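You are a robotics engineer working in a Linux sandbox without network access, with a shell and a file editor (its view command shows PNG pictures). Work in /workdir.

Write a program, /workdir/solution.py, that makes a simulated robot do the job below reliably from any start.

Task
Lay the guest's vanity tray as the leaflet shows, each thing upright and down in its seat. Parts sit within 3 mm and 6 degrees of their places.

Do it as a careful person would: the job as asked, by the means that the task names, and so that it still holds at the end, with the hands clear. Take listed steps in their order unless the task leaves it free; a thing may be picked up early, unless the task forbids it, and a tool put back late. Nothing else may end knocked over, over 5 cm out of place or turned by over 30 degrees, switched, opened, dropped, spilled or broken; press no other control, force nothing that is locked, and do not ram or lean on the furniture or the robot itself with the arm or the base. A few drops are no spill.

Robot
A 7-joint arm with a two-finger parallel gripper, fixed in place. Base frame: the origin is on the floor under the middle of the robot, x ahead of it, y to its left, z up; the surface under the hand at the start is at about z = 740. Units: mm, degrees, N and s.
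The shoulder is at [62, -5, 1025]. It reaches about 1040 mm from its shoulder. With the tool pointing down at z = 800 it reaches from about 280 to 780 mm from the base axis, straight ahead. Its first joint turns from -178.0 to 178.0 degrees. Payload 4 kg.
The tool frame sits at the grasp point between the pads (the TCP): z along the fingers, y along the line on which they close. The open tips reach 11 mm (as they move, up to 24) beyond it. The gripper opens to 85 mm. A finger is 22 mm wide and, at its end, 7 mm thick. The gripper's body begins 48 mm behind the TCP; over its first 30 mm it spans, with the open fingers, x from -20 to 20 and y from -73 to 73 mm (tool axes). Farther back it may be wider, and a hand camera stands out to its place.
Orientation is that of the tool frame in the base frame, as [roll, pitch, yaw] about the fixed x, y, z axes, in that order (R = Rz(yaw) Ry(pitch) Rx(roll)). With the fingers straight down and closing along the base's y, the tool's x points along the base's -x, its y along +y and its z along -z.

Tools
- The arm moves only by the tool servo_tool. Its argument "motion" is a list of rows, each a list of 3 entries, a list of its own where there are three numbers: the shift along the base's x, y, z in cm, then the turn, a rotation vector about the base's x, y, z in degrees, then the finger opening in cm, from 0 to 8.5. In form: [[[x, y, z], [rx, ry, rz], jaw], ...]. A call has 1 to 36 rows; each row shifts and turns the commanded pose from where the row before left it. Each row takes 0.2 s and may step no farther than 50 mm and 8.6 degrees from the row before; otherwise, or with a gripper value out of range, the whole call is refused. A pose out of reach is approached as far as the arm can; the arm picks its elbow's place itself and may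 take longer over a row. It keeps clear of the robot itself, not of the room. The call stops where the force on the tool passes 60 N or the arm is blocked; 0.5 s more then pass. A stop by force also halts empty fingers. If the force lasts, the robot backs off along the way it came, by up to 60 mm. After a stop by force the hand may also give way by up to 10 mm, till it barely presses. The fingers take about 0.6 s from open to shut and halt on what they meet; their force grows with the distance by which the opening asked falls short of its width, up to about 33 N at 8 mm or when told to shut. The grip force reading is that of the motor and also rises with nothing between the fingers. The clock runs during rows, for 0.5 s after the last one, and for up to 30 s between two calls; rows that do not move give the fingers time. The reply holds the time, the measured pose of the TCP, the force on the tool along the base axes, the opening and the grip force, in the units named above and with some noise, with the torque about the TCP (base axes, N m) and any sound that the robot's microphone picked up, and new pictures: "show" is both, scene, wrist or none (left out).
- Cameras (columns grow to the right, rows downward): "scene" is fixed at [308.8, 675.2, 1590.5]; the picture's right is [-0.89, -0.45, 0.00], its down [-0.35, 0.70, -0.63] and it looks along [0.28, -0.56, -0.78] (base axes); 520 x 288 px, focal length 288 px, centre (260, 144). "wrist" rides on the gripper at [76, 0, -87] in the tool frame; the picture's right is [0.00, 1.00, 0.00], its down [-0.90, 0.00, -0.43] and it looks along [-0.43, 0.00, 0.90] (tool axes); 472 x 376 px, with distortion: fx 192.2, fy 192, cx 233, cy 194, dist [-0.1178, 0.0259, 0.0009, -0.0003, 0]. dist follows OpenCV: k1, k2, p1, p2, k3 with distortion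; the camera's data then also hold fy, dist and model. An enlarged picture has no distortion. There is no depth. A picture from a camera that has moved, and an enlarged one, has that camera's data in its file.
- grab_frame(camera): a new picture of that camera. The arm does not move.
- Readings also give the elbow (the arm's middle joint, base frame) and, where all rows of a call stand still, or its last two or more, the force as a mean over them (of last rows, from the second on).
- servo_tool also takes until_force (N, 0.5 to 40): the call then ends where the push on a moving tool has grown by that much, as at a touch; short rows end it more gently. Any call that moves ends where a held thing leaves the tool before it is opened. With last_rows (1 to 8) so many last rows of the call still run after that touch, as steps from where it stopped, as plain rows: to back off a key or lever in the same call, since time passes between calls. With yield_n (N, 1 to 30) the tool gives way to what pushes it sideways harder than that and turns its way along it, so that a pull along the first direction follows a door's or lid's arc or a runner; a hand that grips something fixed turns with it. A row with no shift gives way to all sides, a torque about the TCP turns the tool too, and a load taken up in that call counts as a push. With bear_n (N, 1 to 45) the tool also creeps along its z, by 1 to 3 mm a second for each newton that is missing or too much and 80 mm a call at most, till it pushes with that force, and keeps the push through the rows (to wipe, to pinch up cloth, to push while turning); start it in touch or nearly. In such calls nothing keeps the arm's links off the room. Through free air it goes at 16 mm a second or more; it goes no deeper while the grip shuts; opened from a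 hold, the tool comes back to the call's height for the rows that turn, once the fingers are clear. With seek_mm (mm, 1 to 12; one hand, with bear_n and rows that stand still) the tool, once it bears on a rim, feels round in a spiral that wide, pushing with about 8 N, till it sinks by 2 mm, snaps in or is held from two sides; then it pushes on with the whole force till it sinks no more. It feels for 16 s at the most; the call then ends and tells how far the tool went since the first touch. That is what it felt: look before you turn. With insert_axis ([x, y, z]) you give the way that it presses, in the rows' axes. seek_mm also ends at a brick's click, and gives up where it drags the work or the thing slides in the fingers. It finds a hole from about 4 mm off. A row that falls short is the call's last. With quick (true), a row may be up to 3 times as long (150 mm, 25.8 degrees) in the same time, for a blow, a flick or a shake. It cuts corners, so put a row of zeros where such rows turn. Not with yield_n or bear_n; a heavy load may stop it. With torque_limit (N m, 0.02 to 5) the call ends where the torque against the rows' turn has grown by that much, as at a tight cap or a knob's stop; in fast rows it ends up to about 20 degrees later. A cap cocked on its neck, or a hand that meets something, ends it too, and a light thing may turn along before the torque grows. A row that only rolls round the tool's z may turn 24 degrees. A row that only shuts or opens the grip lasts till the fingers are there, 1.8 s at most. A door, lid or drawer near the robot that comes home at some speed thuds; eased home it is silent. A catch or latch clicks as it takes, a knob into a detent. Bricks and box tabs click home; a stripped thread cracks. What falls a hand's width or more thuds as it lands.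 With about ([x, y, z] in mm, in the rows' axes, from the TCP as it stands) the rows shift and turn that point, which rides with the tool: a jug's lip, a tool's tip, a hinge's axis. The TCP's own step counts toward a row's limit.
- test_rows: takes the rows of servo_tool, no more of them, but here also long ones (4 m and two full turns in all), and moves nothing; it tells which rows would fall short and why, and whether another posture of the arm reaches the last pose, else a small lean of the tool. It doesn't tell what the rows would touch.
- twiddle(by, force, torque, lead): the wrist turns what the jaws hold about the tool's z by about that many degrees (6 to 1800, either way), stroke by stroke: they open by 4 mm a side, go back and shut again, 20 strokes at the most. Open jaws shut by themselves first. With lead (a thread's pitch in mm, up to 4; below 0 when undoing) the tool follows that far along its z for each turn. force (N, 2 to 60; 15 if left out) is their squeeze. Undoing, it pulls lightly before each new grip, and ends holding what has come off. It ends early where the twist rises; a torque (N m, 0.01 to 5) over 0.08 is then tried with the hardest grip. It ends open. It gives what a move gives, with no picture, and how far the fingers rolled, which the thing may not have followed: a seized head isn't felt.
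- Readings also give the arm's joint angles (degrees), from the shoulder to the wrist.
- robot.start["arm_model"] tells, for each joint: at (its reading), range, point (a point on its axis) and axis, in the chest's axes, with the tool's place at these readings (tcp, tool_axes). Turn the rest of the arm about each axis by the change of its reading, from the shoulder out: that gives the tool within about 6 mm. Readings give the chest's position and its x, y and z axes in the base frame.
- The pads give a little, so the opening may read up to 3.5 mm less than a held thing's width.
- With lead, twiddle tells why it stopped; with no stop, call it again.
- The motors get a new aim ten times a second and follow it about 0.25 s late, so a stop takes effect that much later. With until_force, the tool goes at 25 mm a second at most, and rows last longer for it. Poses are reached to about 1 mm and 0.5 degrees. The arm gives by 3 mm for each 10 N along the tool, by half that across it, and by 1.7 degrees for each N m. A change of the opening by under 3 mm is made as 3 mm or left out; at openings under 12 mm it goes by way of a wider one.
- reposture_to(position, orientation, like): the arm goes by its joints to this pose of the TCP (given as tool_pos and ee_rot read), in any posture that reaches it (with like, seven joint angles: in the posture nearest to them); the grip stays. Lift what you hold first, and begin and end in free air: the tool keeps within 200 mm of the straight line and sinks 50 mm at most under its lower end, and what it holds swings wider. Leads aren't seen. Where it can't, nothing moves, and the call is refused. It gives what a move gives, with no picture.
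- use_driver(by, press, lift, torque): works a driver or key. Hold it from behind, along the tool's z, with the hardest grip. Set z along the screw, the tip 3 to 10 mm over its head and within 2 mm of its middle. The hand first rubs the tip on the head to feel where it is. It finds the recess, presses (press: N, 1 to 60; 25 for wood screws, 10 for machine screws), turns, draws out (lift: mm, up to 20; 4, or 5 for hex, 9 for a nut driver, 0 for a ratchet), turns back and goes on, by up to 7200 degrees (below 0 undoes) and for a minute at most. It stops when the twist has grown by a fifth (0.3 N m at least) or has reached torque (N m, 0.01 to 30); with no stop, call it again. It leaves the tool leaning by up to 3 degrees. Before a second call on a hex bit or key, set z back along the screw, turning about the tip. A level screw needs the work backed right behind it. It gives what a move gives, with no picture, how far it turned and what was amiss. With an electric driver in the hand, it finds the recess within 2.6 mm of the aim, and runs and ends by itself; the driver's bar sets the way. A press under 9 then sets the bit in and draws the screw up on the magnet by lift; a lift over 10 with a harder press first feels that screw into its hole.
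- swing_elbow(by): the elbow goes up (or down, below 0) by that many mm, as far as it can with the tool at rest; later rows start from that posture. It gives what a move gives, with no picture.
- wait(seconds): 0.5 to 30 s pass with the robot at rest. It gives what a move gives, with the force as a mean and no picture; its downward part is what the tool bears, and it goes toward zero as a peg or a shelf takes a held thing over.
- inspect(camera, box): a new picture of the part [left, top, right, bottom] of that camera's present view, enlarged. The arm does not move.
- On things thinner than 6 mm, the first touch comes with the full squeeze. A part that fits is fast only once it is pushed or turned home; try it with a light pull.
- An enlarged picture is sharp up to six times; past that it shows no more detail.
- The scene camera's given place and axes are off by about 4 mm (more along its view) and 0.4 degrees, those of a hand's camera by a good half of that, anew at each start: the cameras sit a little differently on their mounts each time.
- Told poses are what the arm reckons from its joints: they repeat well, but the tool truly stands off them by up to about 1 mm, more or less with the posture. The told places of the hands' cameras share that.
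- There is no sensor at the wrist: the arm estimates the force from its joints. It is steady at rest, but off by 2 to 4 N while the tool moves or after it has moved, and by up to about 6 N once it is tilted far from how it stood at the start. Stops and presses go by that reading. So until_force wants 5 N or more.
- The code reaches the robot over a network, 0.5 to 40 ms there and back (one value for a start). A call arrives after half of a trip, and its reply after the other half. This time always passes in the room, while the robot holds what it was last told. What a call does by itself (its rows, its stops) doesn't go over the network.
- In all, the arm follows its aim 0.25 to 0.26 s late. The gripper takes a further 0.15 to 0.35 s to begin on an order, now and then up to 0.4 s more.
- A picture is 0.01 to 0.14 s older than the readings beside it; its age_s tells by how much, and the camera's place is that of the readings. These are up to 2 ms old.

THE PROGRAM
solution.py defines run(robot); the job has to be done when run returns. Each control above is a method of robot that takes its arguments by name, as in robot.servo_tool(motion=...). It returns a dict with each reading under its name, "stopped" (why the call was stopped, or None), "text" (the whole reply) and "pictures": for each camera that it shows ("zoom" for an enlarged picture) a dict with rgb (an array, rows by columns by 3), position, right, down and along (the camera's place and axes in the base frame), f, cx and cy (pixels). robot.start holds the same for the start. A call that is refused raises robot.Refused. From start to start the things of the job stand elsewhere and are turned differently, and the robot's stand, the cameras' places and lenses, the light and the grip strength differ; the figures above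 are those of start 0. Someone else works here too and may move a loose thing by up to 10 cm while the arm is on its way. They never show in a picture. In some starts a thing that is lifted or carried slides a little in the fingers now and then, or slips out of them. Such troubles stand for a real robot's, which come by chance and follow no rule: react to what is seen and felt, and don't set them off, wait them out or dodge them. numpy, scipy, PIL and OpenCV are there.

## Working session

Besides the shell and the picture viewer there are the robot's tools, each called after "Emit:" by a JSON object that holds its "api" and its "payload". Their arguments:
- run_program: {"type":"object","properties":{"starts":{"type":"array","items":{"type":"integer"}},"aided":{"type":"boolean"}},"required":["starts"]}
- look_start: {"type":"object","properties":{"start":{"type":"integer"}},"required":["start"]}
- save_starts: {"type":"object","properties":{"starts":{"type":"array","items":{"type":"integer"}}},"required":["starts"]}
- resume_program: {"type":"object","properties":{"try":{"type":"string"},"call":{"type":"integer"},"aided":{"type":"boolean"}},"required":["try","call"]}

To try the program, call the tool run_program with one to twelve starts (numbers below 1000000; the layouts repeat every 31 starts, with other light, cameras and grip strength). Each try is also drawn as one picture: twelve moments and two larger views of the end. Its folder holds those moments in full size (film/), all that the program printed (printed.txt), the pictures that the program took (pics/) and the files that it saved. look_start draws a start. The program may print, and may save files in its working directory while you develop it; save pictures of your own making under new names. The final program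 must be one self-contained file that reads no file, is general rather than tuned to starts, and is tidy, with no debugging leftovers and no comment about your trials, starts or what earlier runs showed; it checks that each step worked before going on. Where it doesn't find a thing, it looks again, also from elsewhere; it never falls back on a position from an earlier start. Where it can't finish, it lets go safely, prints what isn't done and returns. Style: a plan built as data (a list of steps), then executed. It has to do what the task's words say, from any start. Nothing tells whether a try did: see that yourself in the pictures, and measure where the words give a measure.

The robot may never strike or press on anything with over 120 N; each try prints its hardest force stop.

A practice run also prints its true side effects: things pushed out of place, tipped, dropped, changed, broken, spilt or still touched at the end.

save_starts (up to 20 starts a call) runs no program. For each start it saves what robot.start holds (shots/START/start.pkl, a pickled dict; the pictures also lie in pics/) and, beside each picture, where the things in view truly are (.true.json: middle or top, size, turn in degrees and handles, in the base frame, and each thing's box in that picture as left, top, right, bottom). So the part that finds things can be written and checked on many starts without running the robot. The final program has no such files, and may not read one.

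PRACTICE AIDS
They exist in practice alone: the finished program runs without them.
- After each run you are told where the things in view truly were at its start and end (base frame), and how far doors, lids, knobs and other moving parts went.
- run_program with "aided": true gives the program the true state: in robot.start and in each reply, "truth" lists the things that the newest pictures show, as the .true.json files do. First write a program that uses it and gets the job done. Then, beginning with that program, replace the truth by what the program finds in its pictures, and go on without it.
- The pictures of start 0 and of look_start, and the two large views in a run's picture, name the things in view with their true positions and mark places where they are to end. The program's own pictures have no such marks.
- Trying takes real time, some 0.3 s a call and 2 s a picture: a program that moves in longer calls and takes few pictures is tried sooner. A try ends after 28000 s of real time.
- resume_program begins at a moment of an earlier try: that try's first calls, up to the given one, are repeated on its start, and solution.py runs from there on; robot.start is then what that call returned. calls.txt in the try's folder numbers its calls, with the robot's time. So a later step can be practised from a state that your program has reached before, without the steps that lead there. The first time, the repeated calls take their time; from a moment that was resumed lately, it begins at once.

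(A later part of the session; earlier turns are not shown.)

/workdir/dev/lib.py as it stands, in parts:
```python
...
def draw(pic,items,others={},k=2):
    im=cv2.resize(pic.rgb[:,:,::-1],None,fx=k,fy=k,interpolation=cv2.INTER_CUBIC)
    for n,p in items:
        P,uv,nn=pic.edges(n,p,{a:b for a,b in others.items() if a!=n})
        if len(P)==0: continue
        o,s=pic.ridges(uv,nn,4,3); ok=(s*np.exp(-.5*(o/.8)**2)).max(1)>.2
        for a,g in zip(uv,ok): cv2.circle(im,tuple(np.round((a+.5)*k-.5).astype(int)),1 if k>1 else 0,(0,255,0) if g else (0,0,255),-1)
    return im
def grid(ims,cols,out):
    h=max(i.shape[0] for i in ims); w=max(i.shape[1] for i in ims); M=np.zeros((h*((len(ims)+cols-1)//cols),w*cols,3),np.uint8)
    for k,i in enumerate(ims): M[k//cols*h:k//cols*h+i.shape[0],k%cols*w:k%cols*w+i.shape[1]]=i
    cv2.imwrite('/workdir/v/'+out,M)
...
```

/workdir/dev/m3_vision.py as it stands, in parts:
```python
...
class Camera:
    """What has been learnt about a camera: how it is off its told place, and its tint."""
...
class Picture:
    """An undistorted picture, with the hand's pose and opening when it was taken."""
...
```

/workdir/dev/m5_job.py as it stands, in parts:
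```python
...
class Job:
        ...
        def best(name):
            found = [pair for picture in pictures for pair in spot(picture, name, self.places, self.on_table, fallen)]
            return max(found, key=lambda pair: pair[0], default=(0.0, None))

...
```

```bash
cd /workdir; cut -c1-210 runs/007_start0/dbg.txt | sed -n '1,175p'
```

```text
survey
      spot leaflet 1.38 [839.9, 136.7, 747.8] yaw -104.3 tilt 29.5
find ['vanity tray', 'divider strip', 'soap rest', 'guest soap', 'lotion miniature', 'cotton jar', 'jar stopper', 'pumice stone', 'rinsing cup']
  #1 t=8.1 servo_tool 26  [489.8, -179.2, 1019.0] [179.9, -19.8, -20.2] F [0.0, -2.6, -2.8] op 85.2 j7 7.9  
  #2 inspect {'camera': 'wrist', 'box': [63, 40, 403, 310]} pic 0
  #3 t=10.4 servo_tool 9  [512.1, 90.6, 1020.1] [179.8, -20.1, 10.2] F [-0.2, -2.0, -1.9] op 85.2 j7 -2.5  
  #4 inspect {'camera': 'wrist', 'box': [63, 40, 403, 310]} pic 1
  #5 t=12.7 servo_tool 8  [398.0, 333.7, 1019.9] [-179.8, -20.0, 39.7] F [1.0, -1.1, -2.5] op 85.2 j7 -12.5  
  #6 inspect {'camera': 'wrist', 'box': [63, 40, 403, 310]} pic 2
      spot vanity tray 1.64 [603.7, 92.9, 741.1] yaw -94.1 tilt 0.0
      spot vanity tray 1.63 [603.8, 92.2, 740.0] yaw -94.2 tilt 0.0
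      spot vanity tray 1.58 [604.0, 91.6, 739.4] yaw -94.1 tilt 0.0
      spot divider strip 1.65 [572.6, 298.2, 743.2] yaw 172.1 tilt 0.0
      spot divider strip 1.17 [575.4, 296.2, 744.7] yaw 172.1 tilt 0.0
      spot soap rest 0.94 [668.0, -294.0, 743.5] yaw 59.2 tilt 0.0
      spot soap rest 1.65 [525.2, 397.0, 743.4] yaw 82.4 tilt 0.0
      spot soap rest 1.75 [526.4, 393.8, 743.9] yaw 82.1 tilt 0.0
      spot guest soap 1.58 [645.7, 381.9, 741.6] yaw 81.7 tilt 0.0
      spot guest soap 1.42 [647.2, 377.3, 741.2] yaw 82.9 tilt 0.0
      spot lotion miniature 1.41 [581.9, -188.8, 742.0] yaw 0.0 tilt 0.0
      spot lotion miniature 1.71 [581.3, -189.5, 744.2] yaw 0.0 tilt 0.0
      spot cotton jar 1.67 [662.0, -287.5, 743.0] yaw 0.0 tilt 0.0
      spot jar stopper 1.76 [573.6, -281.8, 744.7] yaw 0.0 tilt 0.0
      spot jar stopper 0.93 [570.7, -283.8, 743.1] yaw 0.0 tilt 0.0
      spot pumice stone 1.80 [503.8, -222.5, 739.0] yaw 87.1 tilt 0.0
      spot pumice stone 1.46 [504.3, -222.0, 743.8] yaw 85.3 tilt 0.0
      spot rinsing cup 1.55 [666.6, -193.0, 744.1] yaw 0.0 tilt 0.0
      spot rinsing cup 1.12 [667.1, -195.6, 742.3] yaw 0.0 tilt 0.0
check_camera
  #7 t=21.9 servo_tool 11  [611.0, 131.1, 892.6] [-179.7, -0.3, 80.3] F [1.5, -2.3, -2.2] op 85.2 j7 57.9  
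  #8 inspect {'camera': 'wrist', 'box': [109, 91, 342, 277]} pic 3
  #9 t=25.1 servo_tool 13  [641.1, 93.3, 893.6] [-180.0, 0.1, -0.1] F [1.6, -1.3, 0.3] op 85.2 j7 -8.0  
  #10 inspect {'camera': 'wrist', 'box': [119, 86, 357, 275]} pic 4
  #11 t=28.2 servo_tool 13  [610.9, 54.8, 894.3] [179.9, 0.2, -79.9] F [0.9, -1.5, -3.1] op 85.2 j7 -73.8  
  #12 inspect {'camera': 'wrist', 'box': [118, 74, 376, 281]} pic 5
      fit vanity tray [4.0, 4.0, 3.0, 0.5, 0.5, 1.5] q=0.82 [607.1, 92.2, 740.3] yaw -94.1 tilt 0.1 moved [3.4, -0.7, -0.8] [0.0, 0.1, -0.1]
      fit vanity tray [4.0, 4.0, 3.0, 0.5, 0.5, 1.5] q=0.81 [604.0, 91.6, 740.3] yaw -94.1 tilt 0.1 moved [0.3, -1.3, -0.8] [0.1, 0.1, -0.0]
      fit vanity tray [4.0, 4.0, 3.0, 0.5, 0.5, 1.5] q=0.87 [602.8, 94.4, 740.2] yaw -94.1 tilt 0.2 moved [-0.9, 1.5, -0.9] [0.2, -0.1, -0.1]
      fit vanity tray [1.0, 1.0, 1.0, 0.3, 0.3, 0.5] q=0.82 [605.1, 93.7, 740.0] yaw -94.2 tilt 0.0 moved [0.0, -0.0, 0.0] [-0.0, 0.0, -0.0]
      fit vanity tray [1.0, 1.0, 1.0, 0.3, 0.3, 0.5] q=0.81 [605.2, 93.8, 739.9] yaw -94.1 tilt 0.1 moved [0.0, 0.0, -0.1] [0.1, 0.1, 0.0]
      fit vanity tray [1.0, 1.0, 1.0, 0.3, 0.3, 0.5] q=0.87 [605.1, 93.7, 739.9] yaw -94.2 tilt 0.1 moved [-0.0, -0.0, -0.1] [0.1, -0.0, -0.0]
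lay divider strip
take divider strip
choose_grasp divider strip
   -> lean 0 opening 30
  #13 t=30.2 servo_tool 3  [611.1, 54.5, 905.0] [179.9, 0.2, -79.9] F [2.6, -1.1, -3.9] op 85.2 j7 -74.0  
  #14 t=33.2 servo_tool 12  [571.8, 298.7, 904.3] [-180.0, 0.0, -8.1] F [1.0, -1.9, -2.9] op 30.0 j7 -36.5  
  #15 inspect {'camera': 'wrist', 'box': [100, 48, 365, 259]} pic 6
      fit divider strip [5.0, 5.0, 0.2, 0.0, 0.0, 2.6] q=0.96 [572.7, 299.2, 743.2] yaw 172.0 tilt 0.0 moved [0.2, 1.0, 0.0] [0.0, 0.0, -0.0]
      fit divider strip [3.0, 3.0, 0.2, 0.0, 0.0, 1.6] q=0.96 [572.8, 299.2, 744.0] yaw 172.0 tilt 0.0 moved [0.1, -0.0, 0.0] [0.0, 0.0, -0.0]
  #16 t=34.7 servo_tool 4  [572.2, 298.3, 811.9] [-180.0, 0.0, -8.1] F [0.4, -2.0, -2.9] op 30.0 j7 -36.1  
  #17 inspect {'camera': 'wrist', 'box': [55, 29, 404, 308]} pic 7
      fit divider strip [5.0, 5.0, 0.2, 0.0, 0.0, 2.6] q=0.92 [572.9, 298.9, 744.0] yaw 172.1 tilt 0.0 moved [0.0, -0.4, 0.0] [0.0, 0.0, 0.1]
  #18 t=35.6 servo_tool 1  [573.2, 298.7, 812.3] [180.0, 0.0, -7.6] F [-0.2, -0.9, -2.6] op 30.0 j7 -35.7  
  #19 t=37.7 servo_tool 8 {'until_force': 8} [572.8, 299.1, 784.0] [179.9, 0.1, -8.1] F [1.8, -2.5, -2.4] op 30.0 j7 -36.1  
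  #20 t=38.4 servo_tool 1 {'until_force': 8} [572.9, 299.3, 782.6] [179.9, 0.1, -8.1] F [1.0, -1.6, -3.0] op 30.0 j7 -36.0  
  #21 t=39.1 servo_tool 1 {'until_force': 8} [572.8, 299.3, 784.0] [-179.8, -0.4, -7.6] F [0.1, -2.1, -2.9] op 30.0 j7 -35.6  
  #22 t=40.3 servo_tool 1  [572.7, 299.3, 783.8] [-179.8, -0.4, -7.6] F [0.0, -2.0, -2.9] op 6.0 j7 -35.6  
put divider strip
  #23 t=41.6 servo_tool 4  [572.5, 298.8, 820.0] [-179.8, -0.4, -7.6] F [1.1, -1.7, -2.6] op 6.0 j7 -35.7  
      TRUTH divider strip [573.0, 299.0, 798.0] yaw 172.0 tilt 0 [780.0, 816.0] was [573.0, 299.0, 762.0]
  #24 t=45.1 servo_tool 15  [597.5, 92.7, 819.2] [-179.8, -0.4, 86.3] F [0.0, -1.9, -3.2] op 6.0 j7 62.1  
      TRUTH divider strip [598.0, 93.0, 798.0] yaw -94.0 tilt 0 [780.0, 816.0] was [573.0, 299.0, 798.0]
  #25 inspect {'camera': 'wrist', 'box': [60, 30, 409, 308]} pic 8
      fit divider strip [1.5, 0.6, 1.5, 0.5, 1.5, 0.5] q=0.93 [597.9, 94.3, 783.1] yaw -93.8 tilt 2.9 moved [-0.1, 1.4, 3.7] [-0.5, 2.8, 0.3]
      fit divider strip [5.0, 1.0, 7.0, 1.0, 10.0, 1.0] q=0.92 [597.8, 93.7, 786.3] yaw -93.8 tilt 3.1 moved [-0.1, 0.8, 6.9] [-0.5, 3.0, 0.3]
      fit vanity tray [2.0, 2.0, 0.2, 0.0, 0.0, 0.7] q=0.84 [605.5, 93.7, 740.1] yaw -94.2 tilt 0.0 moved [0.3, -0.0, 0.1] [0.0, 0.0, -0.1]
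  #26 t=46.6 servo_tool 3  [597.8, 95.2, 802.1] [179.4, 2.5, 85.9] F [0.4, -2.1, -1.8] op 6.0 j7 58.5  
      TRUTH divider strip [598.0, 95.0, 781.0] yaw -94.0 tilt 3 [758.0, 803.0] was [598.0, 93.0, 798.0]
  #27 t=47.3 servo_tool 1  [598.4, 94.6, 802.3] [179.9, 2.7, 85.9] F [0.5, -4.1, -1.9] op 6.0 j7 58.7  
  #28 t=48.0 servo_tool 1  [597.6, 93.6, 802.2] [179.7, 2.1, 85.9] F [1.5, -1.3, -2.5] op 6.0 j7 59.1  
  #29 inspect {'camera': 'wrist', 'box': [59, 22, 409, 300]} pic 9
      fit divider strip [1.5, 0.6, 1.5, 0.5, 1.5, 0.5] q=0.88 [597.8, 92.7, 764.9] yaw -94.1 tilt 1.8 moved [-0.4, -0.9, -1.2] [0.2, -2.1, 0.0]
      fit divider strip [5.0, 1.0, 7.0, 1.0, 10.0, 1.0] q=0.93 [597.4, 90.6, 769.0] yaw -94.5 tilt 9.1 moved [-0.8, -3.0, 2.9] [0.2, -9.4, -0.3]
      fit vanity tray [2.0, 2.0, 0.2, 0.0, 0.0, 0.7] q=0.84 [605.4, 93.5, 740.4] yaw -94.2 tilt 0.0 moved [-0.0, -0.2, 0.3] [0.0, 0.0, 0.0]
  #30 t=49.4 servo_tool 3  [599.1, 92.1, 801.3] [180.0, -6.8, 85.8] F [2.5, -1.4, -1.0] op 6.0 j7 66.2  
      TRUTH divider strip [599.0, 95.0, 780.0] yaw -94.0 tilt 6 [751.0, 808.0] was [598.0, 93.0, 781.0]
  #31 t=50.1 servo_tool 1  [598.0, 91.6, 798.8] [179.6, -7.0, 86.4] F [1.4, -0.4, -0.8] op 6.0 j7 66.6  
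      TRUTH divider strip [598.0, 95.0, 777.0] yaw -94.0 tilt 7 [749.0, 806.0] was [599.0, 95.0, 780.0]
  #32 t=50.9 servo_tool 1  [597.9, 91.5, 799.5] [179.5, -7.0, 86.4] F [2.5, -1.9, -1.6] op 6.0 j7 66.6  
  #33 inspect {'camera': 'wrist', 'box': [59, 45, 408, 323]} pic 10
      fit divider strip [1.5, 0.6, 1.5, 0.5, 1.5, 0.5] q=0.88 [598.6, 94.0, 765.1] yaw -93.9 tilt 0.7 moved [0.5, 0.2, -1.1] [0.1, -0.7, 0.1]
      fit divider strip [5.0, 1.0, 7.0, 1.0, 10.0, 1.0] q=0.86 [598.6, 94.1, 769.3] yaw -93.9 tilt 6.8 moved [0.4, 0.4, 3.1] [-0.1, 6.7, 0.1]
      fit vanity tray [2.0, 2.0, 0.2, 0.0, 0.0, 0.7] q=0.85 [605.8, 93.3, 740.4] yaw -94.1 tilt 0.0 moved [0.3, -0.2, 0.0] [0.0, 0.0, 0.1]
  #34 t=51.9 servo_tool 1  [598.2, 91.9, 800.8] [-179.9, -7.6, 85.8] F [0.9, -2.1, -2.3] op 6.0 j7 66.9  
  #35 t=52.6 servo_tool 1  [598.8, 91.0, 800.8] [-179.9, -7.5, 86.3] F [0.0, -1.7, -1.5] op 6.0 j7 67.4  
  #36 t=53.3 servo_tool 1  [597.8, 90.4, 800.7] [-179.9, -7.6, 86.3] F [-0.2, -3.4, -1.6] op 6.0 j7 67.4  
  #37 inspect {'camera': 'wrist', 'box': [59, 46, 408, 324]} pic 11
      fit divider strip [1.5, 0.6, 1.5, 0.5, 1.5, 0.5] q=0.88 [598.2, 93.6, 765.4] yaw -93.9 tilt 0.3 moved [0.1, 0.3, -0.9] [0.0, -0.3, 0.1]
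      fit divider strip [5.0, 1.0, 7.0, 1.0, 10.0, 1.0] q=0.86 [598.2, 93.7, 769.9] yaw -93.9 tilt 7.9 moved [0.1, 0.5, 3.5] [-0.1, 7.9, 0.1]
      fit vanity tray [2.0, 2.0, 0.2, 0.0, 0.0, 0.7] q=0.85 [605.9, 93.4, 740.5] yaw -94.0 tilt 0.0 moved [0.1, 0.1, 0.0] [0.0, 0.0, 0.0]
  #38 t=55.8 servo_tool 11 {'until_force': 8} [598.5, 90.6, 792.6] [179.7, -7.2, 86.4] F [0.2, -0.9, -2.0] op 6.0 j7 66.9 stopped in row 8: the force on the tool changed by as much as was asked; the commanded p
      TEXT t: 55.8 []
      TRUTH divider strip [599.0, 94.0, 771.0] yaw -94.0 tilt 5 [746.0, 797.0] was [598.0, 94.0, 779.0]
  #39 t=56.9 servo_tool 3  [598.7, 90.4, 802.3] [-179.9, -8.5, 85.8] F [1.8, -2.4, -2.6] op 6.0 j7 67.8  
      TRUTH divider strip [599.0, 94.0, 781.0] yaw -94.0 tilt 6 [754.0, 809.0] was [599.0, 94.0, 771.0]
  #40 t=57.6 servo_tool 1  [598.5, 90.3, 801.0] [179.8, -8.0, 86.3] F [1.1, -0.7, -3.4] op 6.0 j7 67.7  
  #41 t=58.4 servo_tool 1  [597.8, 89.9, 802.5] [-179.8, -7.8, 86.2] F [3.3, -1.1, -2.5] op 6.0 j7 67.7  
  #42 inspect {'camera': 'wrist', 'box': [59, 46, 408, 324]} pic 12
      fit divider strip [1.5, 0.6, 1.5, 0.5, 1.5, 0.5] q=0.80 [598.0, 93.3, 766.6] yaw -93.9 tilt 0.9 moved [-0.2, 0.1, -0.7] [-0.2, -0.7, 0.1]
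      fit divider strip [5.0, 1.0, 7.0, 1.0, 10.0, 1.0] q=0.85 [597.9, 92.2, 773.0] yaw -94.0 tilt 5.9 moved [-0.3, -1.0, 5.8] [-0.2, 6.0, 0.0]
      fit vanity tray [2.0, 2.0, 0.2, 0.0, 0.0, 0.7] q=0.86 [605.7, 93.5, 740.4] yaw -94.0 tilt 0.0 moved [-0.2, 0.2, -0.1] [0.0, 0.0, 0.0]
  #43 t=59.8 servo_tool 3  [598.4, 94.8, 797.7] [179.5, -2.2, 86.4] F [-1.5, -1.8, 2.0] op 6.0 j7 62.5  
      TRUTH divider strip [599.0, 96.0, 776.0] yaw -94.0 tilt 2 [755.0, 798.0] was [598.0, 93.0, 781.0]
  #44 t=60.5 servo_tool 1  [598.8, 95.1, 796.1] [179.7, -2.0, 86.1] F [-1.2, -1.9, 2.7] op 6.0 j7 62.1  
  #45 t=61.3 servo_tool 1  [599.1, 95.2, 795.9] [179.8, -1.7, 86.2] F [-0.3, -1.6, 2.9] op 6.0 j7 62.1  
  #46 inspect {'camera': 'wrist', 'box': [59, 35, 408, 314]} pic 13
      fit divider strip [1.5, 0.6, 1.5, 0.5, 1.5, 0.5] q=0.91 [598.9, 94.7, 765.2] yaw -94.0 tilt 1.6 moved [-0.3, 0.4, -1.1] [0.0, -1.4, 0.1]
      fit divider strip [5.0, 1.0, 7.0, 1.0, 10.0, 1.0] q=0.90 [598.9, 94.9, 763.5] yaw -94.0 tilt 2.4 moved [-0.3, 0.6, -2.8] [-0.2, -2.2, 0.1]
      fit vanity tray [2.0, 2.0, 0.2, 0.0, 0.0, 0.7] q=0.82 [605.9, 93.6, 740.4] yaw -94.0 tilt 0.0 moved [0.2, 0.0, 0.0] [0.0, 0.0, 0.0]
  #47 t=62.3 servo_tool 1  [598.2, 94.0, 794.4] [179.9, -2.8, 86.2] F [0.0, -2.7, -2.3] op 6.0 j7 63.0  
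      TRUTH divider strip [598.0, 95.0, 773.0] yaw -94.0 tilt 4 [748.0, 799.0] was [599.0, 96.0, 775.0]
  #48 t=63.0 servo_tool 1  [599.6, 92.9, 798.0] [179.7, -3.6, 86.1] F [0.0, -0.9, -1.6] op 6.0 j7 63.7  
      TRUTH divider strip [600.0, 95.0, 777.0] yaw -94.0 tilt 5 [751.0, 803.0] was [598.0, 95.0, 773.0]
  #49 t=63.7 servo_tool 1  [598.7, 94.0, 796.8] [-180.0, -3.3, 86.1] F [1.9, -2.3, -2.4] op 6.0 j7 63.5  
  #50 inspect {'camera': 'wrist', 'box': [58, 37, 407, 316]} pic 14
      fit divider strip [1.5, 0.6, 1.5, 0.5, 1.5, 0.5] q=0.87 [598.8, 94.1, 765.0] yaw -94.2 tilt 1.0 moved [0.3, -0.3, -1.1] [0.1, -1.0, -0.1]
      fit divider strip [5.0, 1.0, 7.0, 1.0, 10.0, 1.0] q=0.89 [598.8, 94.5, 763.2] yaw -94.1 tilt 1.2 moved [0.3, 0.2, -2.9] [-0.1, -1.2, -0.1]
      fit vanity tray [2.0, 2.0, 0.2, 0.0, 0.0, 0.7] q=0.83 [606.2, 93.3, 740.3] yaw -93.9 tilt 0.0 moved [0.3, -0.3, -0.1] [0.0, 0.0, 0.1]
  #51 t=65.9 servo_tool 11 {'until_force': 12} [598.9, 93.7, 792.9] [179.9, -3.4, 86.1] F [1.8, -1.7, -2.0] op 6.0 j7 63.4 stopped in row 7: the force on the tool changed by as much as was asked; the commanded 
      TEXT t: 65.9 []
      TRUTH divider strip [599.0, 95.0, 772.0] yaw -94.0 tilt 5 [746.0, 798.0] was [599.0, 96.0, 776.0]
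  #52 t=67.1 servo_tool 3  [598.9, 93.3, 798.3] [179.9, -4.5, 86.5] F [0.4, -1.8, -4.0] op 6.0 j7 64.7  
      TRUTH divider strip [599.0, 95.0, 777.0] yaw -94.0 tilt 6 [749.0, 805.0] was [599.0, 95.0, 772.0]
  #53 inspect {'camera': 'wrist', 'box': [59, 40, 408, 318]} pic 15
      fit divider strip [1.5, 0.6, 1.5, 0.5, 1.5, 0.5] q=0.88 [599.0, 94.5, 765.4] yaw -93.8 tilt 0.4 moved [-0.0, 0.5, -1.2] [0.1, -0.6, -0.1]
      fit divider strip [5.0, 1.0, 7.0, 1.0, 10.0, 1.0] q=0.90 [599.1, 95.2, 763.3] yaw -93.8 tilt 0.1 moved [0.0, 1.1, -3.2] [0.0, -0.3, -0.0]
      fit vanity tray [2.0, 2.0, 0.2, 0.0, 0.0, 0.7] q=0.83 [606.0, 93.5, 740.4] yaw -94.0 tilt 0.0 moved [-0.3, 0.2, 0.1] [0.0, 0.0, -0.1]
  #54 t=68.1 servo_tool 1  [598.7, 92.6, 799.0] [179.7, -5.2, 86.5] F [0.6, -1.7, -1.7] op 6.0 j7 65.2  
  #55 t=68.8 servo_tool 1  [598.8, 92.4, 799.1] [-179.9, -4.9, 86.0] F [1.0, -2.1, -2.5] op 6.0 j7 64.8  
  #56 inspect {'camera': 'wrist', 'box': [59, 40, 408, 318]} pic 16
      fit divider strip [1.5, 0.6, 1.5, 0.5, 1.5, 0.5] q=0.91 [599.1, 94.0, 765.2] yaw -94.3 tilt 0.4 moved [0.3, 0.1, -1.0] [-0.0, -0.4, 0.0]
      fit divider strip [5.0, 1.0, 7.0, 1.0, 10.0, 1.0] q=0.86 [599.2, 94.9, 768.9] yaw -94.3 tilt 6.9 moved [0.4, 1.1, 2.7] [-0.1, 6.9, 0.1]
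      fit vanity tray [2.0, 2.0, 0.2, 0.0, 0.0, 0.7] q=0.84 [606.3, 93.5, 740.5] yaw -94.0 tilt 0.0 moved [0.3, -0.0, 0.0] [0.0, 0.0, 0.0]
  #57 t=71.6 servo_tool 11 {'until_force': 20} [599.3, 92.8, 792.6] [179.7, -4.9, 86.1] F [-0.1, -5.0, -0.7] op 6.0 j7 64.6 stopped in row 10: the force on the tool changed by as much as was asked; the commande
      TEXT t: 71.6 []
      TRUTH divider strip [600.0, 95.0, 772.0] yaw -94.0 tilt 5 [746.0, 798.0] was [599.0, 95.0, 778.0]
MISHAP put the divider strip does not go into its seat
let_go divider strip
  #58 t=73.0 servo_tool 1  [598.6, 92.5, 792.8] [179.7, -4.9, 86.5] F [0.9, -2.7, -2.6] op 13.9 j7 65.0  
  #59 t=74.3 servo_tool 4  [599.3, 92.5, 827.7] [179.7, -4.9, 86.5] F [1.7, -3.9, -2.7] op 13.9 j7 65.7  
  #60 t=76.0 servo_tool 6  [598.9, 92.6, 906.0] [179.6, -5.0, 86.5] F [0.4, -2.8, -2.9] op 85.2 j7 67.1  
  #61 t=76.8 servo_tool 1  [598.9, 92.5, 905.5] [179.7, -5.0, 86.5] F [0.3, -2.7, -3.0] op 85.2 j7 67.1  
lay soap rest
take soap rest
choose_grasp soap rest
   -> lean 0 opening 78
  #62 t=80.5 servo_tool 16  [525.8, 393.9, 905.3] [-179.9, -0.4, -8.2] F [0.5, -2.1, -2.6] op 78.0 j7 -48.5  
  #63 inspect {'camera': 'wrist', 'box': [147, 98, 317, 234]} pic 17
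      fit soap rest [5.0, 5.0, 0.2, 0.0, 0.0, 5.0] q=0.79 [525.4, 396.2, 744.1] yaw 82.1 tilt 0.0 moved [-1.1, 2.4, 0.2] [0.0, 0.0, 0.0]
  #64 t=82.1 servo_tool 4  [525.3, 395.7, 794.8] [-179.8, 0.4, -7.6] F [0.3, -2.7, -1.8] op 78.0 j7 -47.7  
  #65 inspect {'camera': 'wrist', 'box': [115, 114, 349, 300]} pic 18
      fit soap rest [5.0, 5.0, 0.2, 0.0, 0.0, 5.0] q=0.83 [525.0, 395.8, 744.4] yaw 82.1 tilt 0.0 moved [-0.4, -0.3, 0.3] [0.0, 0.0, 0.0]
  #66 t=83.0 servo_tool 1  [525.2, 395.8, 796.6] [179.8, 0.1, -7.7] F [0.5, -0.2, -2.4] op 78.0 j7 -48.0  
  #67 t=83.7 servo_tool 1  [525.0, 395.6, 796.2] [-179.9, -0.3, -8.2] F [0.4, -1.6, -1.8] op 78.0 j7 -48.6  
  #68 t=85.4 servo_tool 6 {'until_force': 8} [525.2, 395.9, 777.9] [179.8, 0.1, -7.6] F [0.9, -2.0, -1.0] op 78.0 j7 -48.0  
  #69 t=86.7 servo_tool 1  [525.0, 396.0, 778.3] [179.9, 0.1, -7.6] F [1.1, -1.0, -0.3] op 54.0 j7 -48.0  
put soap rest
  #70 t=88.7 servo_tool 7  [525.1, 395.7, 851.2] [179.8, 0.1, -7.6] F [3.1, -3.4, -3.8] op 54.0 j7 -48.0  
      TRUTH soap rest [526.0, 396.0, 829.0] yaw -98.0 tilt 0 [817.0, 841.0] was [526.0, 396.0, 756.0]
  #71 t=92.0 servo_tool 13  [660.4, 141.1, 850.8] [179.9, 0.1, -3.7] F [-0.2, -2.7, -3.9] op 54.0 j7 -17.6  
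      TRUTH soap rest [661.0, 141.0, 829.0] yaw -94.0 tilt 0 [817.0, 841.0] was [526.0, 396.0, 829.0]
  #72 inspect {'camera': 'wrist', 'box': [92, 105, 373, 330]} pic 19
      fit soap rest [1.5, 0.6, 1.5, 0.5, 1.5, 0.5] q=0.71 [660.0, 141.0, 816.9] yaw 86.1 tilt 0.5 moved [-0.4, 0.1, 0.1] [0.4, -0.3, 0.1]
      fit soap rest [5.0, 1.0, 7.0, 1.0, 10.0, 1.0] q=0.72 [660.0, 141.0, 816.9] yaw 86.2 tilt 0.6 moved [-0.4, 0.1, 0.1] [0.4, -0.4, 0.1]
      fit vanity tray [2.0, 2.0, 0.2, 0.0, 0.0, 0.7] q=0.87 [605.6, 93.9, 740.3] yaw -93.9 tilt 0.0 moved [-0.7, 0.4, -0.2] [0.0, 0.0, 0.1]
  #73 t=94.3 servo_tool 7  [660.0, 140.3, 793.3] [179.7, -0.5, -3.7] F [1.1, -2.3, -3.6] op 54.0 j7 -17.9  
      TRUTH soap rest [661.0, 140.0, 771.0] yaw -94.0 tilt 1 [759.0, 784.0] was [661.0, 141.0, 829.0]
  #74 t=95.0 servo_tool 1  [660.1, 140.7, 792.4] [179.5, -0.1, -3.7] F [1.5, -1.5, -3.3] op 54.0 j7 -17.9  
  #75 inspect {'camera': 'wrist', 'box': [93, 108, 372, 330]} pic 20
      fit soap rest [1.5, 0.6, 1.5, 0.5, 1.5, 0.5] q=0.74 [660.2, 140.4, 759.0] yaw 86.1 tilt 0.1 moved [0.4, 0.1, 0.4] [-0.2, -0.0, -0.1]
      fit soap rest [5.0, 1.0, 7.0, 1.0, 10.0, 1.0] q=0.74 [660.2, 140.4, 759.0] yaw 86.1 tilt 0.1 moved [0.4, 0.1, 0.5] [-0.2, -0.0, -0.1]
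      fit vanity tray [2.0, 2.0, 0.2, 0.0, 0.0, 0.7] q=0.83 [605.6, 93.8, 740.4] yaw -93.9 tilt 0.0 moved [0.1, -0.1, 0.1] [0.0, 0.0, -0.0]
  #76 t=97.8 servo_tool 9 {'until_force': 8} [660.4, 140.3, 780.0] [179.9, 0.0, -3.8] F [1.3, -2.6, 2.0] op 54.0 j7 -17.7  
      TRUTH soap rest [661.0, 140.0, 758.0] yaw -94.0 tilt 0 [746.0, 770.0] was [661.0, 140.0, 770.0]
```

View /workdir/runs/007_start0/film.png

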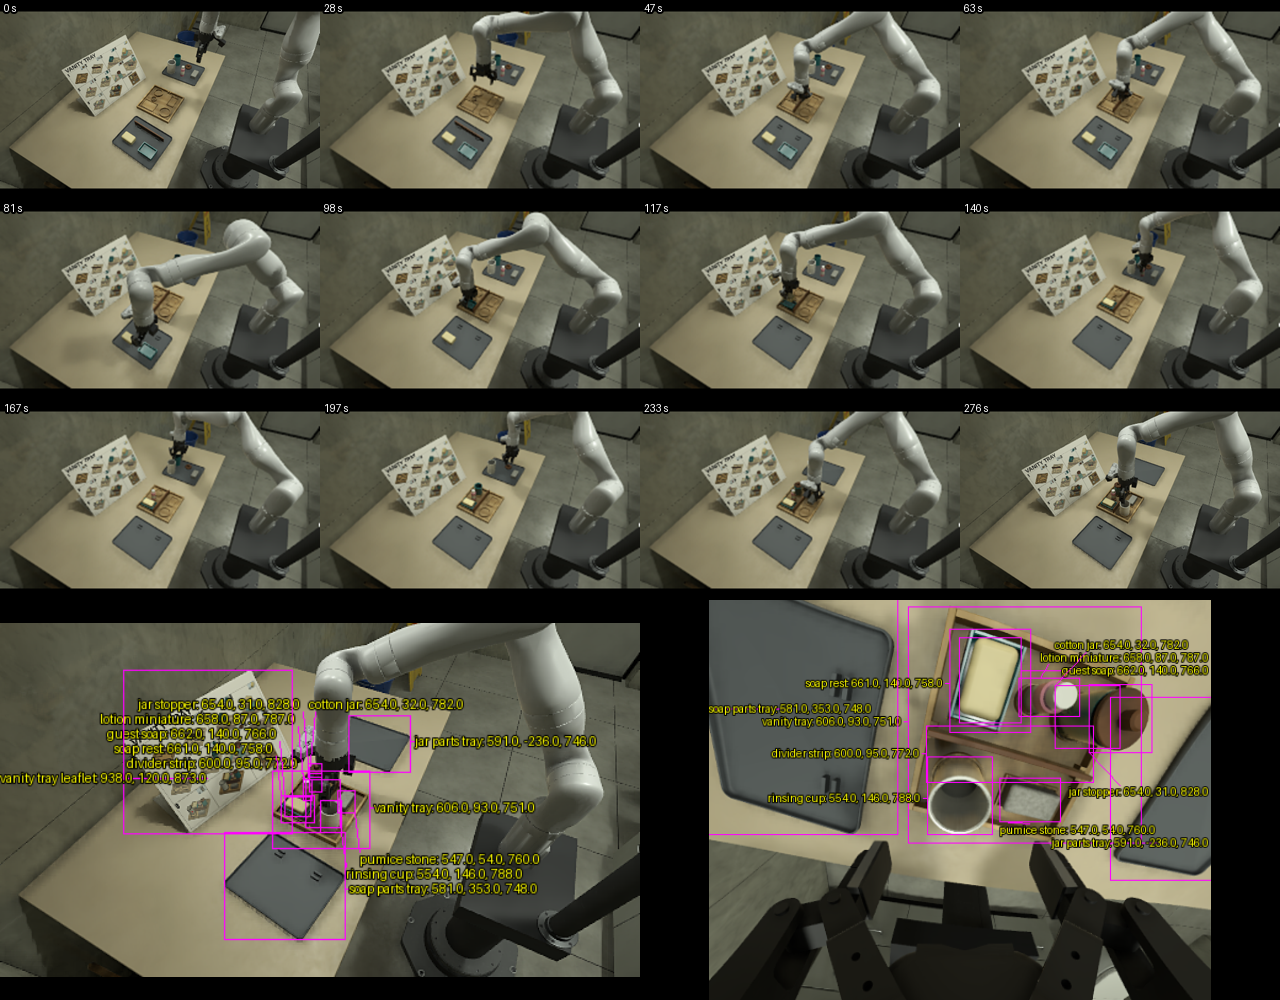

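```bash
cd /workdir/dev; cat >> lib.py <<'E'

def loadrun(d):
    L=pickle.load(open(f'/workdir/runs/{d}/log.pkl','rb')); P=[]
    for v in L:
        v['pic']['rgb']=cv2.imdecode(v['pic']['rgb'],1)
        c=Camera(v['cam'],v['pic'])
        if v['cam']=='wrist': c.offset=v['offset']; c.tint=v['tint']
        v['P']=Picture(c,v['pic'],v['hand'],v['opening'])
        v['T']={t['name']:t for t in v['truth'] or []}
    return L
E
cat > show.py <<'E'
from lib import *
import sys
# show.py run k cols idx...
L=loadrun(sys.argv[1]); k=int(sys.argv[2]); ims=[]
for i in sys.argv[4:]:
    raw=i.endswith('r'); v=L[int(i.rstrip('r'))]; best={}
    for f in v['fits']:
        if f[0] not in best or f[2]>best[f[0]][2]+.04: best[f[0]]=f
    oth=dict(v['places']); oth.update({n:f[1] for n,f in best.items()})
    im=draw(v['P'],[] if raw else [(n,f[1]) for n,f in best.items()],oth,k=k)
    cv2.putText(im,i,(5,22),0,.8,(255,255,255),2); ims.append(im)
grid(ims,int(sys.argv[3]),'a.png')
E
python3 show.py 007_start0 2 2 7 8 8r 9r; cd ..; grep -v -e '^  #' -e TRUTH -e TEXT runs/007_start0/dbg.txt | sed -n '/^let_go soap rest/,$p' | cut -c1-170 | grep -v 'fit vanity' | grep -v '5.0, 1.0, 7.0'
```

```text
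let_go soap rest
seated soap rest
      fit soap rest [2.0, 2.0, 3.0, 2.0, 2.0, 2.0] q=0.88 [661.5, 140.9, 746.9] yaw -94.3 tilt 0.4 moved [0.8, 0.4, 0.6] [0.2, 0.3, -0.3]
   -> seated True
lay guest soap
take guest soap
choose_grasp guest soap
   -> lean 5 opening 66
      fit guest soap [5.0, 5.0, 0.2, 0.0, 0.0, 5.0] q=1.00 [644.1, 380.3, 742.0] yaw 82.4 tilt 0.0 moved [-1.6, -1.6, 0.5] [0.0, 0.0, 0.7]
      fit guest soap [3.0, 3.0, 0.2, 0.0, 0.0, 3.0] q=1.00 [644.7, 380.3, 744.0] yaw 82.3 tilt 0.0 moved [0.6, -0.0, -0.0] [0.0, 0.0, -0.1]
      fit guest soap [5.0, 5.0, 0.2, 0.0, 0.0, 5.0] q=1.00 [644.3, 379.9, 744.3] yaw 82.4 tilt 0.0 moved [-0.3, -0.4, 0.3] [0.0, 0.0, 0.1]
put guest soap
      fit guest soap [1.5, 0.6, 1.5, 0.5, 1.5, 0.5] q=0.90 [660.5, 140.4, 812.2] yaw 85.3 tilt 0.6 moved [0.5, -0.0, 0.1] [-0.7, 0.1, -0.3]
      fit soap rest [2.0, 2.0, 0.2, 0.0, 0.0, 2.0] q=0.89 [660.5, 140.2, 746.6] yaw 86.3 tilt 0.3 moved [0.0, -0.1, -0.0] [0.0, 0.0, 0.3]
      fit guest soap [1.5, 0.6, 1.5, 0.5, 1.5, 0.5] q=0.98 [660.7, 140.3, 774.2] yaw 86.4 tilt 0.6 moved [0.0, 0.3, 0.7] [0.4, -0.2, 0.1]
      fit soap rest [2.0, 2.0, 0.2, 0.0, 0.0, 2.0] q=0.71 [660.5, 140.4, 746.5] yaw 86.3 tilt 0.3 moved [-0.0, 0.2, -0.0] [0.0, 0.0, 0.0]
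let_go guest soap
seated guest soap
      fit soap rest [1.5, 1.5, 0.2, 0.0, 0.0, 1.5] q=0.98 [660.8, 140.9, 746.6] yaw 86.0 tilt 0.3 moved [0.3, 0.6, 0.1] [-0.0, -0.0, -0.2]
      fit guest soap [2.0, 2.0, 3.0, 2.0, 2.0, 2.0] q=1.00 [662.3, 140.6, 751.8] yaw 86.2 tilt 1.5 moved [1.5, -0.3, 1.7] [1.3, -0.1, 0.1]
   -> seated True
lay lotion miniature
take lotion miniature
choose_grasp lotion miniature
   -> lean 0 opening 50
      fit lotion miniature [5.0, 5.0, 0.2, 0.0, 0.0, 0.0] q=0.89 [583.0, -188.2, 744.3] yaw 0.0 tilt 0.0 moved [1.7, 1.2, 0.1] [0.0, 0.0, 0.0]
      fit lotion miniature [5.0, 5.0, 0.2, 0.0, 0.0, 0.0] q=0.81 [582.6, -188.0, 744.6] yaw 0.0 tilt 0.0 moved [-0.4, 0.3, 0.2] [0.0, 0.0, 0.0]
      fit lotion miniature [3.0, 3.0, 0.2, 0.0, 0.0, 0.0] q=0.80 [582.4, -187.9, 744.3] yaw 0.0 tilt 0.0 moved [-0.2, 0.1, 0.3] [0.0, 0.0, 0.0]
put lotion miniature
      fit lotion miniature [1.5, 0.6, 1.5, 0.5, 1.5, 0.5] q=0.66 [657.0, 87.9, 784.6] yaw 26.1 tilt 0.5 moved [0.0, 0.1, -0.3] [-0.3, -0.1, -0.0]
      fit lotion miniature [1.5, 0.6, 1.5, 0.5, 1.5, 0.5] q=0.65 [656.8, 87.9, 763.2] yaw 26.1 tilt 0.3 moved [-0.2, -0.4, 0.2] [-0.2, 0.1, 0.0]
let_go lotion miniature
seated lotion miniature
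      fit lotion miniature [2.0, 2.0, 3.0, 2.0, 2.0, 0.0] q=0.82 [657.7, 87.2, 747.9] yaw -94.0 tilt 0.4 moved [0.7, -0.3, 1.6] [-0.4, -0.1, 0.0]
   -> seated True
lay cotton jar
take cotton jar
choose_grasp cotton jar
   -> lean 0 opening 72
      fit cotton jar [5.0, 5.0, 0.2, 0.0, 0.0, 0.0] q=0.60 [663.2, -285.5, 743.0] yaw 0.0 tilt 0.0 moved [1.2, 2.0, 0.0] [0.0, 0.0, 0.0]
      fit cotton jar [3.0, 3.0, 0.2, 0.0, 0.0, 0.0] q=0.61 [663.5, -285.8, 743.9] yaw 0.0 tilt 0.0 moved [0.3, -0.3, -0.1] [0.0, 0.0, 0.0]
      fit cotton jar [5.0, 5.0, 0.2, 0.0, 0.0, 0.0] q=0.68 [663.2, -285.7, 743.8] yaw 0.0 tilt 0.0 moved [-0.3, 0.1, -0.1] [0.0, 0.0, 0.0]
put cotton jar
      fit cotton jar [1.5, 0.6, 1.5, 0.5, 1.5, 0.5] q=0.79 [652.8, 32.4, 849.0] yaw 85.7 tilt 0.5 moved [-0.4, 0.1, 0.5] [-0.0, -0.2, -0.0]
      fit cotton jar [1.5, 0.6, 1.5, 0.5, 1.5, 0.5] q=0.79 [653.7, 31.7, 762.4] yaw 85.4 tilt 0.0 moved [0.2, -0.1, -0.1] [-0.2, 0.1, -0.0]
      fit cotton jar [1.5, 0.6, 1.5, 0.5, 1.5, 0.5] q=0.80 [652.8, 31.6, 762.6] yaw 85.4 tilt 0.0 moved [0.4, 0.3, 0.0] [-0.1, -0.1, -0.0]
      fit cotton jar [1.5, 0.6, 1.5, 0.5, 1.5, 0.5] q=0.78 [653.9, 32.1, 763.5] yaw 85.4 tilt 0.1 moved [-0.2, -0.1, -0.0] [0.0, 0.1, 0.0]
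let_go cotton jar
seated cotton jar
      fit cotton jar [2.0, 2.0, 3.0, 2.0, 2.0, 0.0] q=0.81 [654.2, 32.2, 746.6] yaw -94.0 tilt 0.5 moved [0.9, 0.7, 0.2] [0.3, 0.4, -0.0]
   -> seated True
lay jar stopper
take jar stopper
choose_grasp jar stopper
   -> lean 0 opening 40
      fit jar stopper [5.0, 5.0, 0.2, 0.0, 0.0, 0.0] q=0.66 [573.9, -281.4, 744.6] yaw 0.0 tilt 0.0 moved [0.3, 0.4, -0.0] [0.0, 0.0, 0.0]
      fit jar stopper [3.0, 3.0, 0.2, 0.0, 0.0, 0.0] q=0.73 [573.8, -281.3, 744.0] yaw 0.0 tilt 0.0 moved [-0.1, 0.1, -0.0] [0.0, 0.0, 0.0]
      fit jar stopper [5.0, 5.0, 0.2, 0.0, 0.0, 0.0] q=0.64 [573.2, -281.7, 744.0] yaw 0.0 tilt 0.0 moved [-0.6, -0.4, 0.1] [0.0, 0.0, 0.0]
put jar stopper
      fit jar stopper [1.5, 0.6, 1.5, 0.5, 1.5, 0.5] q=0.73 [653.9, 31.8, 834.8] yaw 40.2 tilt 0.9 moved [1.1, -0.0, -0.3] [0.4, 0.9, -0.0]
      fit cotton jar [2.0, 2.0, 0.2, 0.0, 0.0, 0.0] q=0.84 [653.4, 31.4, 746.2] yaw 85.4 tilt 0.1 moved [-0.2, -0.0, 0.1] [0.0, 0.0, 0.0]
MISHAP put the cotton jar is gone from its place
let_go jar stopper
lay pumice stone
take pumice stone
choose_grasp pumice stone
   -> lean 0 opening 60
      fit pumice stone [5.0, 5.0, 0.2, 0.0, 0.0, 5.0] q=0.80 [506.2, -220.4, 739.2] yaw 86.9 tilt 0.0 moved [2.4, 2.1, 0.2] [0.0, 0.0, -0.2]
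      fit pumice stone [3.0, 3.0, 0.2, 0.0, 0.0, 3.0] q=0.97 [506.1, -221.0, 744.0] yaw 87.3 tilt 0.0 moved [-0.0, -0.6, -0.0] [0.0, 0.0, 0.3]
      fit pumice stone [5.0, 5.0, 0.2, 0.0, 0.0, 5.0] q=0.63 [506.1, -221.1, 744.5] yaw 87.4 tilt 0.0 moved [-0.0, -0.1, 0.5] [0.0, 0.0, 0.2]
put pumice stone
      fit pumice stone [1.5, 0.6, 1.5, 0.5, 1.5, 0.5] q=0.73 [548.1, 56.2, 786.2] yaw -94.1 tilt 0.3 moved [0.2, 1.4, 0.6] [-0.0, 0.2, -0.1]
      fit pumice stone [1.5, 0.6, 1.5, 0.5, 1.5, 0.5] q=0.78 [548.0, 55.6, 759.8] yaw -94.5 tilt 0.7 moved [0.1, 0.6, 0.8] [0.2, -0.4, -0.3]
      fit pumice stone [1.5, 0.6, 1.5, 0.5, 1.5, 0.5] q=0.74 [547.4, 55.3, 758.2] yaw -94.1 tilt 0.3 moved [0.2, -0.3, -0.9] [-0.1, 0.0, -0.1]
      fit pumice stone [1.5, 0.6, 1.5, 0.5, 1.5, 0.5] q=0.77 [548.0, 56.6, 759.0] yaw -94.2 tilt 0.5 moved [0.0, 0.3, 0.5] [-0.1, -0.1, -0.1]
let_go pumice stone
seated pumice stone
      fit pumice stone [2.0, 2.0, 3.0, 2.0, 2.0, 2.0] q=0.94 [546.0, 58.3, 752.0] yaw -94.0 tilt 2.8 moved [-1.7, 2.6, 5.8] [-2.0, 1.9, 0.1]
   -> seated False
MISHAP lay the pumice stone is not down in its seat
lay rinsing cup
take rinsing cup
choose_grasp rinsing cup
   -> lean 0 opening 80
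      fit rinsing cup [5.0, 5.0, 0.2, 0.0, 0.0, 0.0] q=0.92 [668.1, -191.7, 744.2] yaw 0.0 tilt 0.0 moved [1.5, 1.2, 0.1] [0.0, 0.0, 0.0]
      fit rinsing cup [5.0, 5.0, 0.2, 0.0, 0.0, 0.0] q=0.81 [667.7, -192.1, 744.3] yaw 0.0 tilt 0.0 moved [-0.4, -0.4, 0.1] [0.0, 0.0, 0.0]
put rinsing cup
      fit rinsing cup [1.5, 0.6, 1.5, 0.5, 1.5, 0.5] q=0.69 [554.6, 146.8, 866.1] yaw 25.9 tilt 0.2 moved [0.0, -0.3, 0.9] [0.1, 0.2, -0.0]
      fit rinsing cup [1.5, 0.6, 1.5, 0.5, 1.5, 0.5] q=0.74 [554.7, 148.1, 762.6] yaw 25.9 tilt 0.4 moved [0.2, 0.5, -0.4] [0.2, -0.1, 0.0]
      fit rinsing cup [1.5, 0.6, 1.5, 0.5, 1.5, 0.5] q=0.75 [554.2, 146.7, 762.5] yaw 25.9 tilt 0.4 moved [-0.1, -0.1, 0.2] [-0.0, 0.0, -0.0]
let_go rinsing cup
seated rinsing cup
      fit rinsing cup [2.0, 2.0, 3.0, 2.0, 2.0, 0.0] q=0.85 [553.3, 146.5, 746.1] yaw -93.9 tilt 0.2 moved [-0.1, -0.6, 0.3] [-0.1, 0.2, -0.0]
   -> seated True
END cpu 27.6
```

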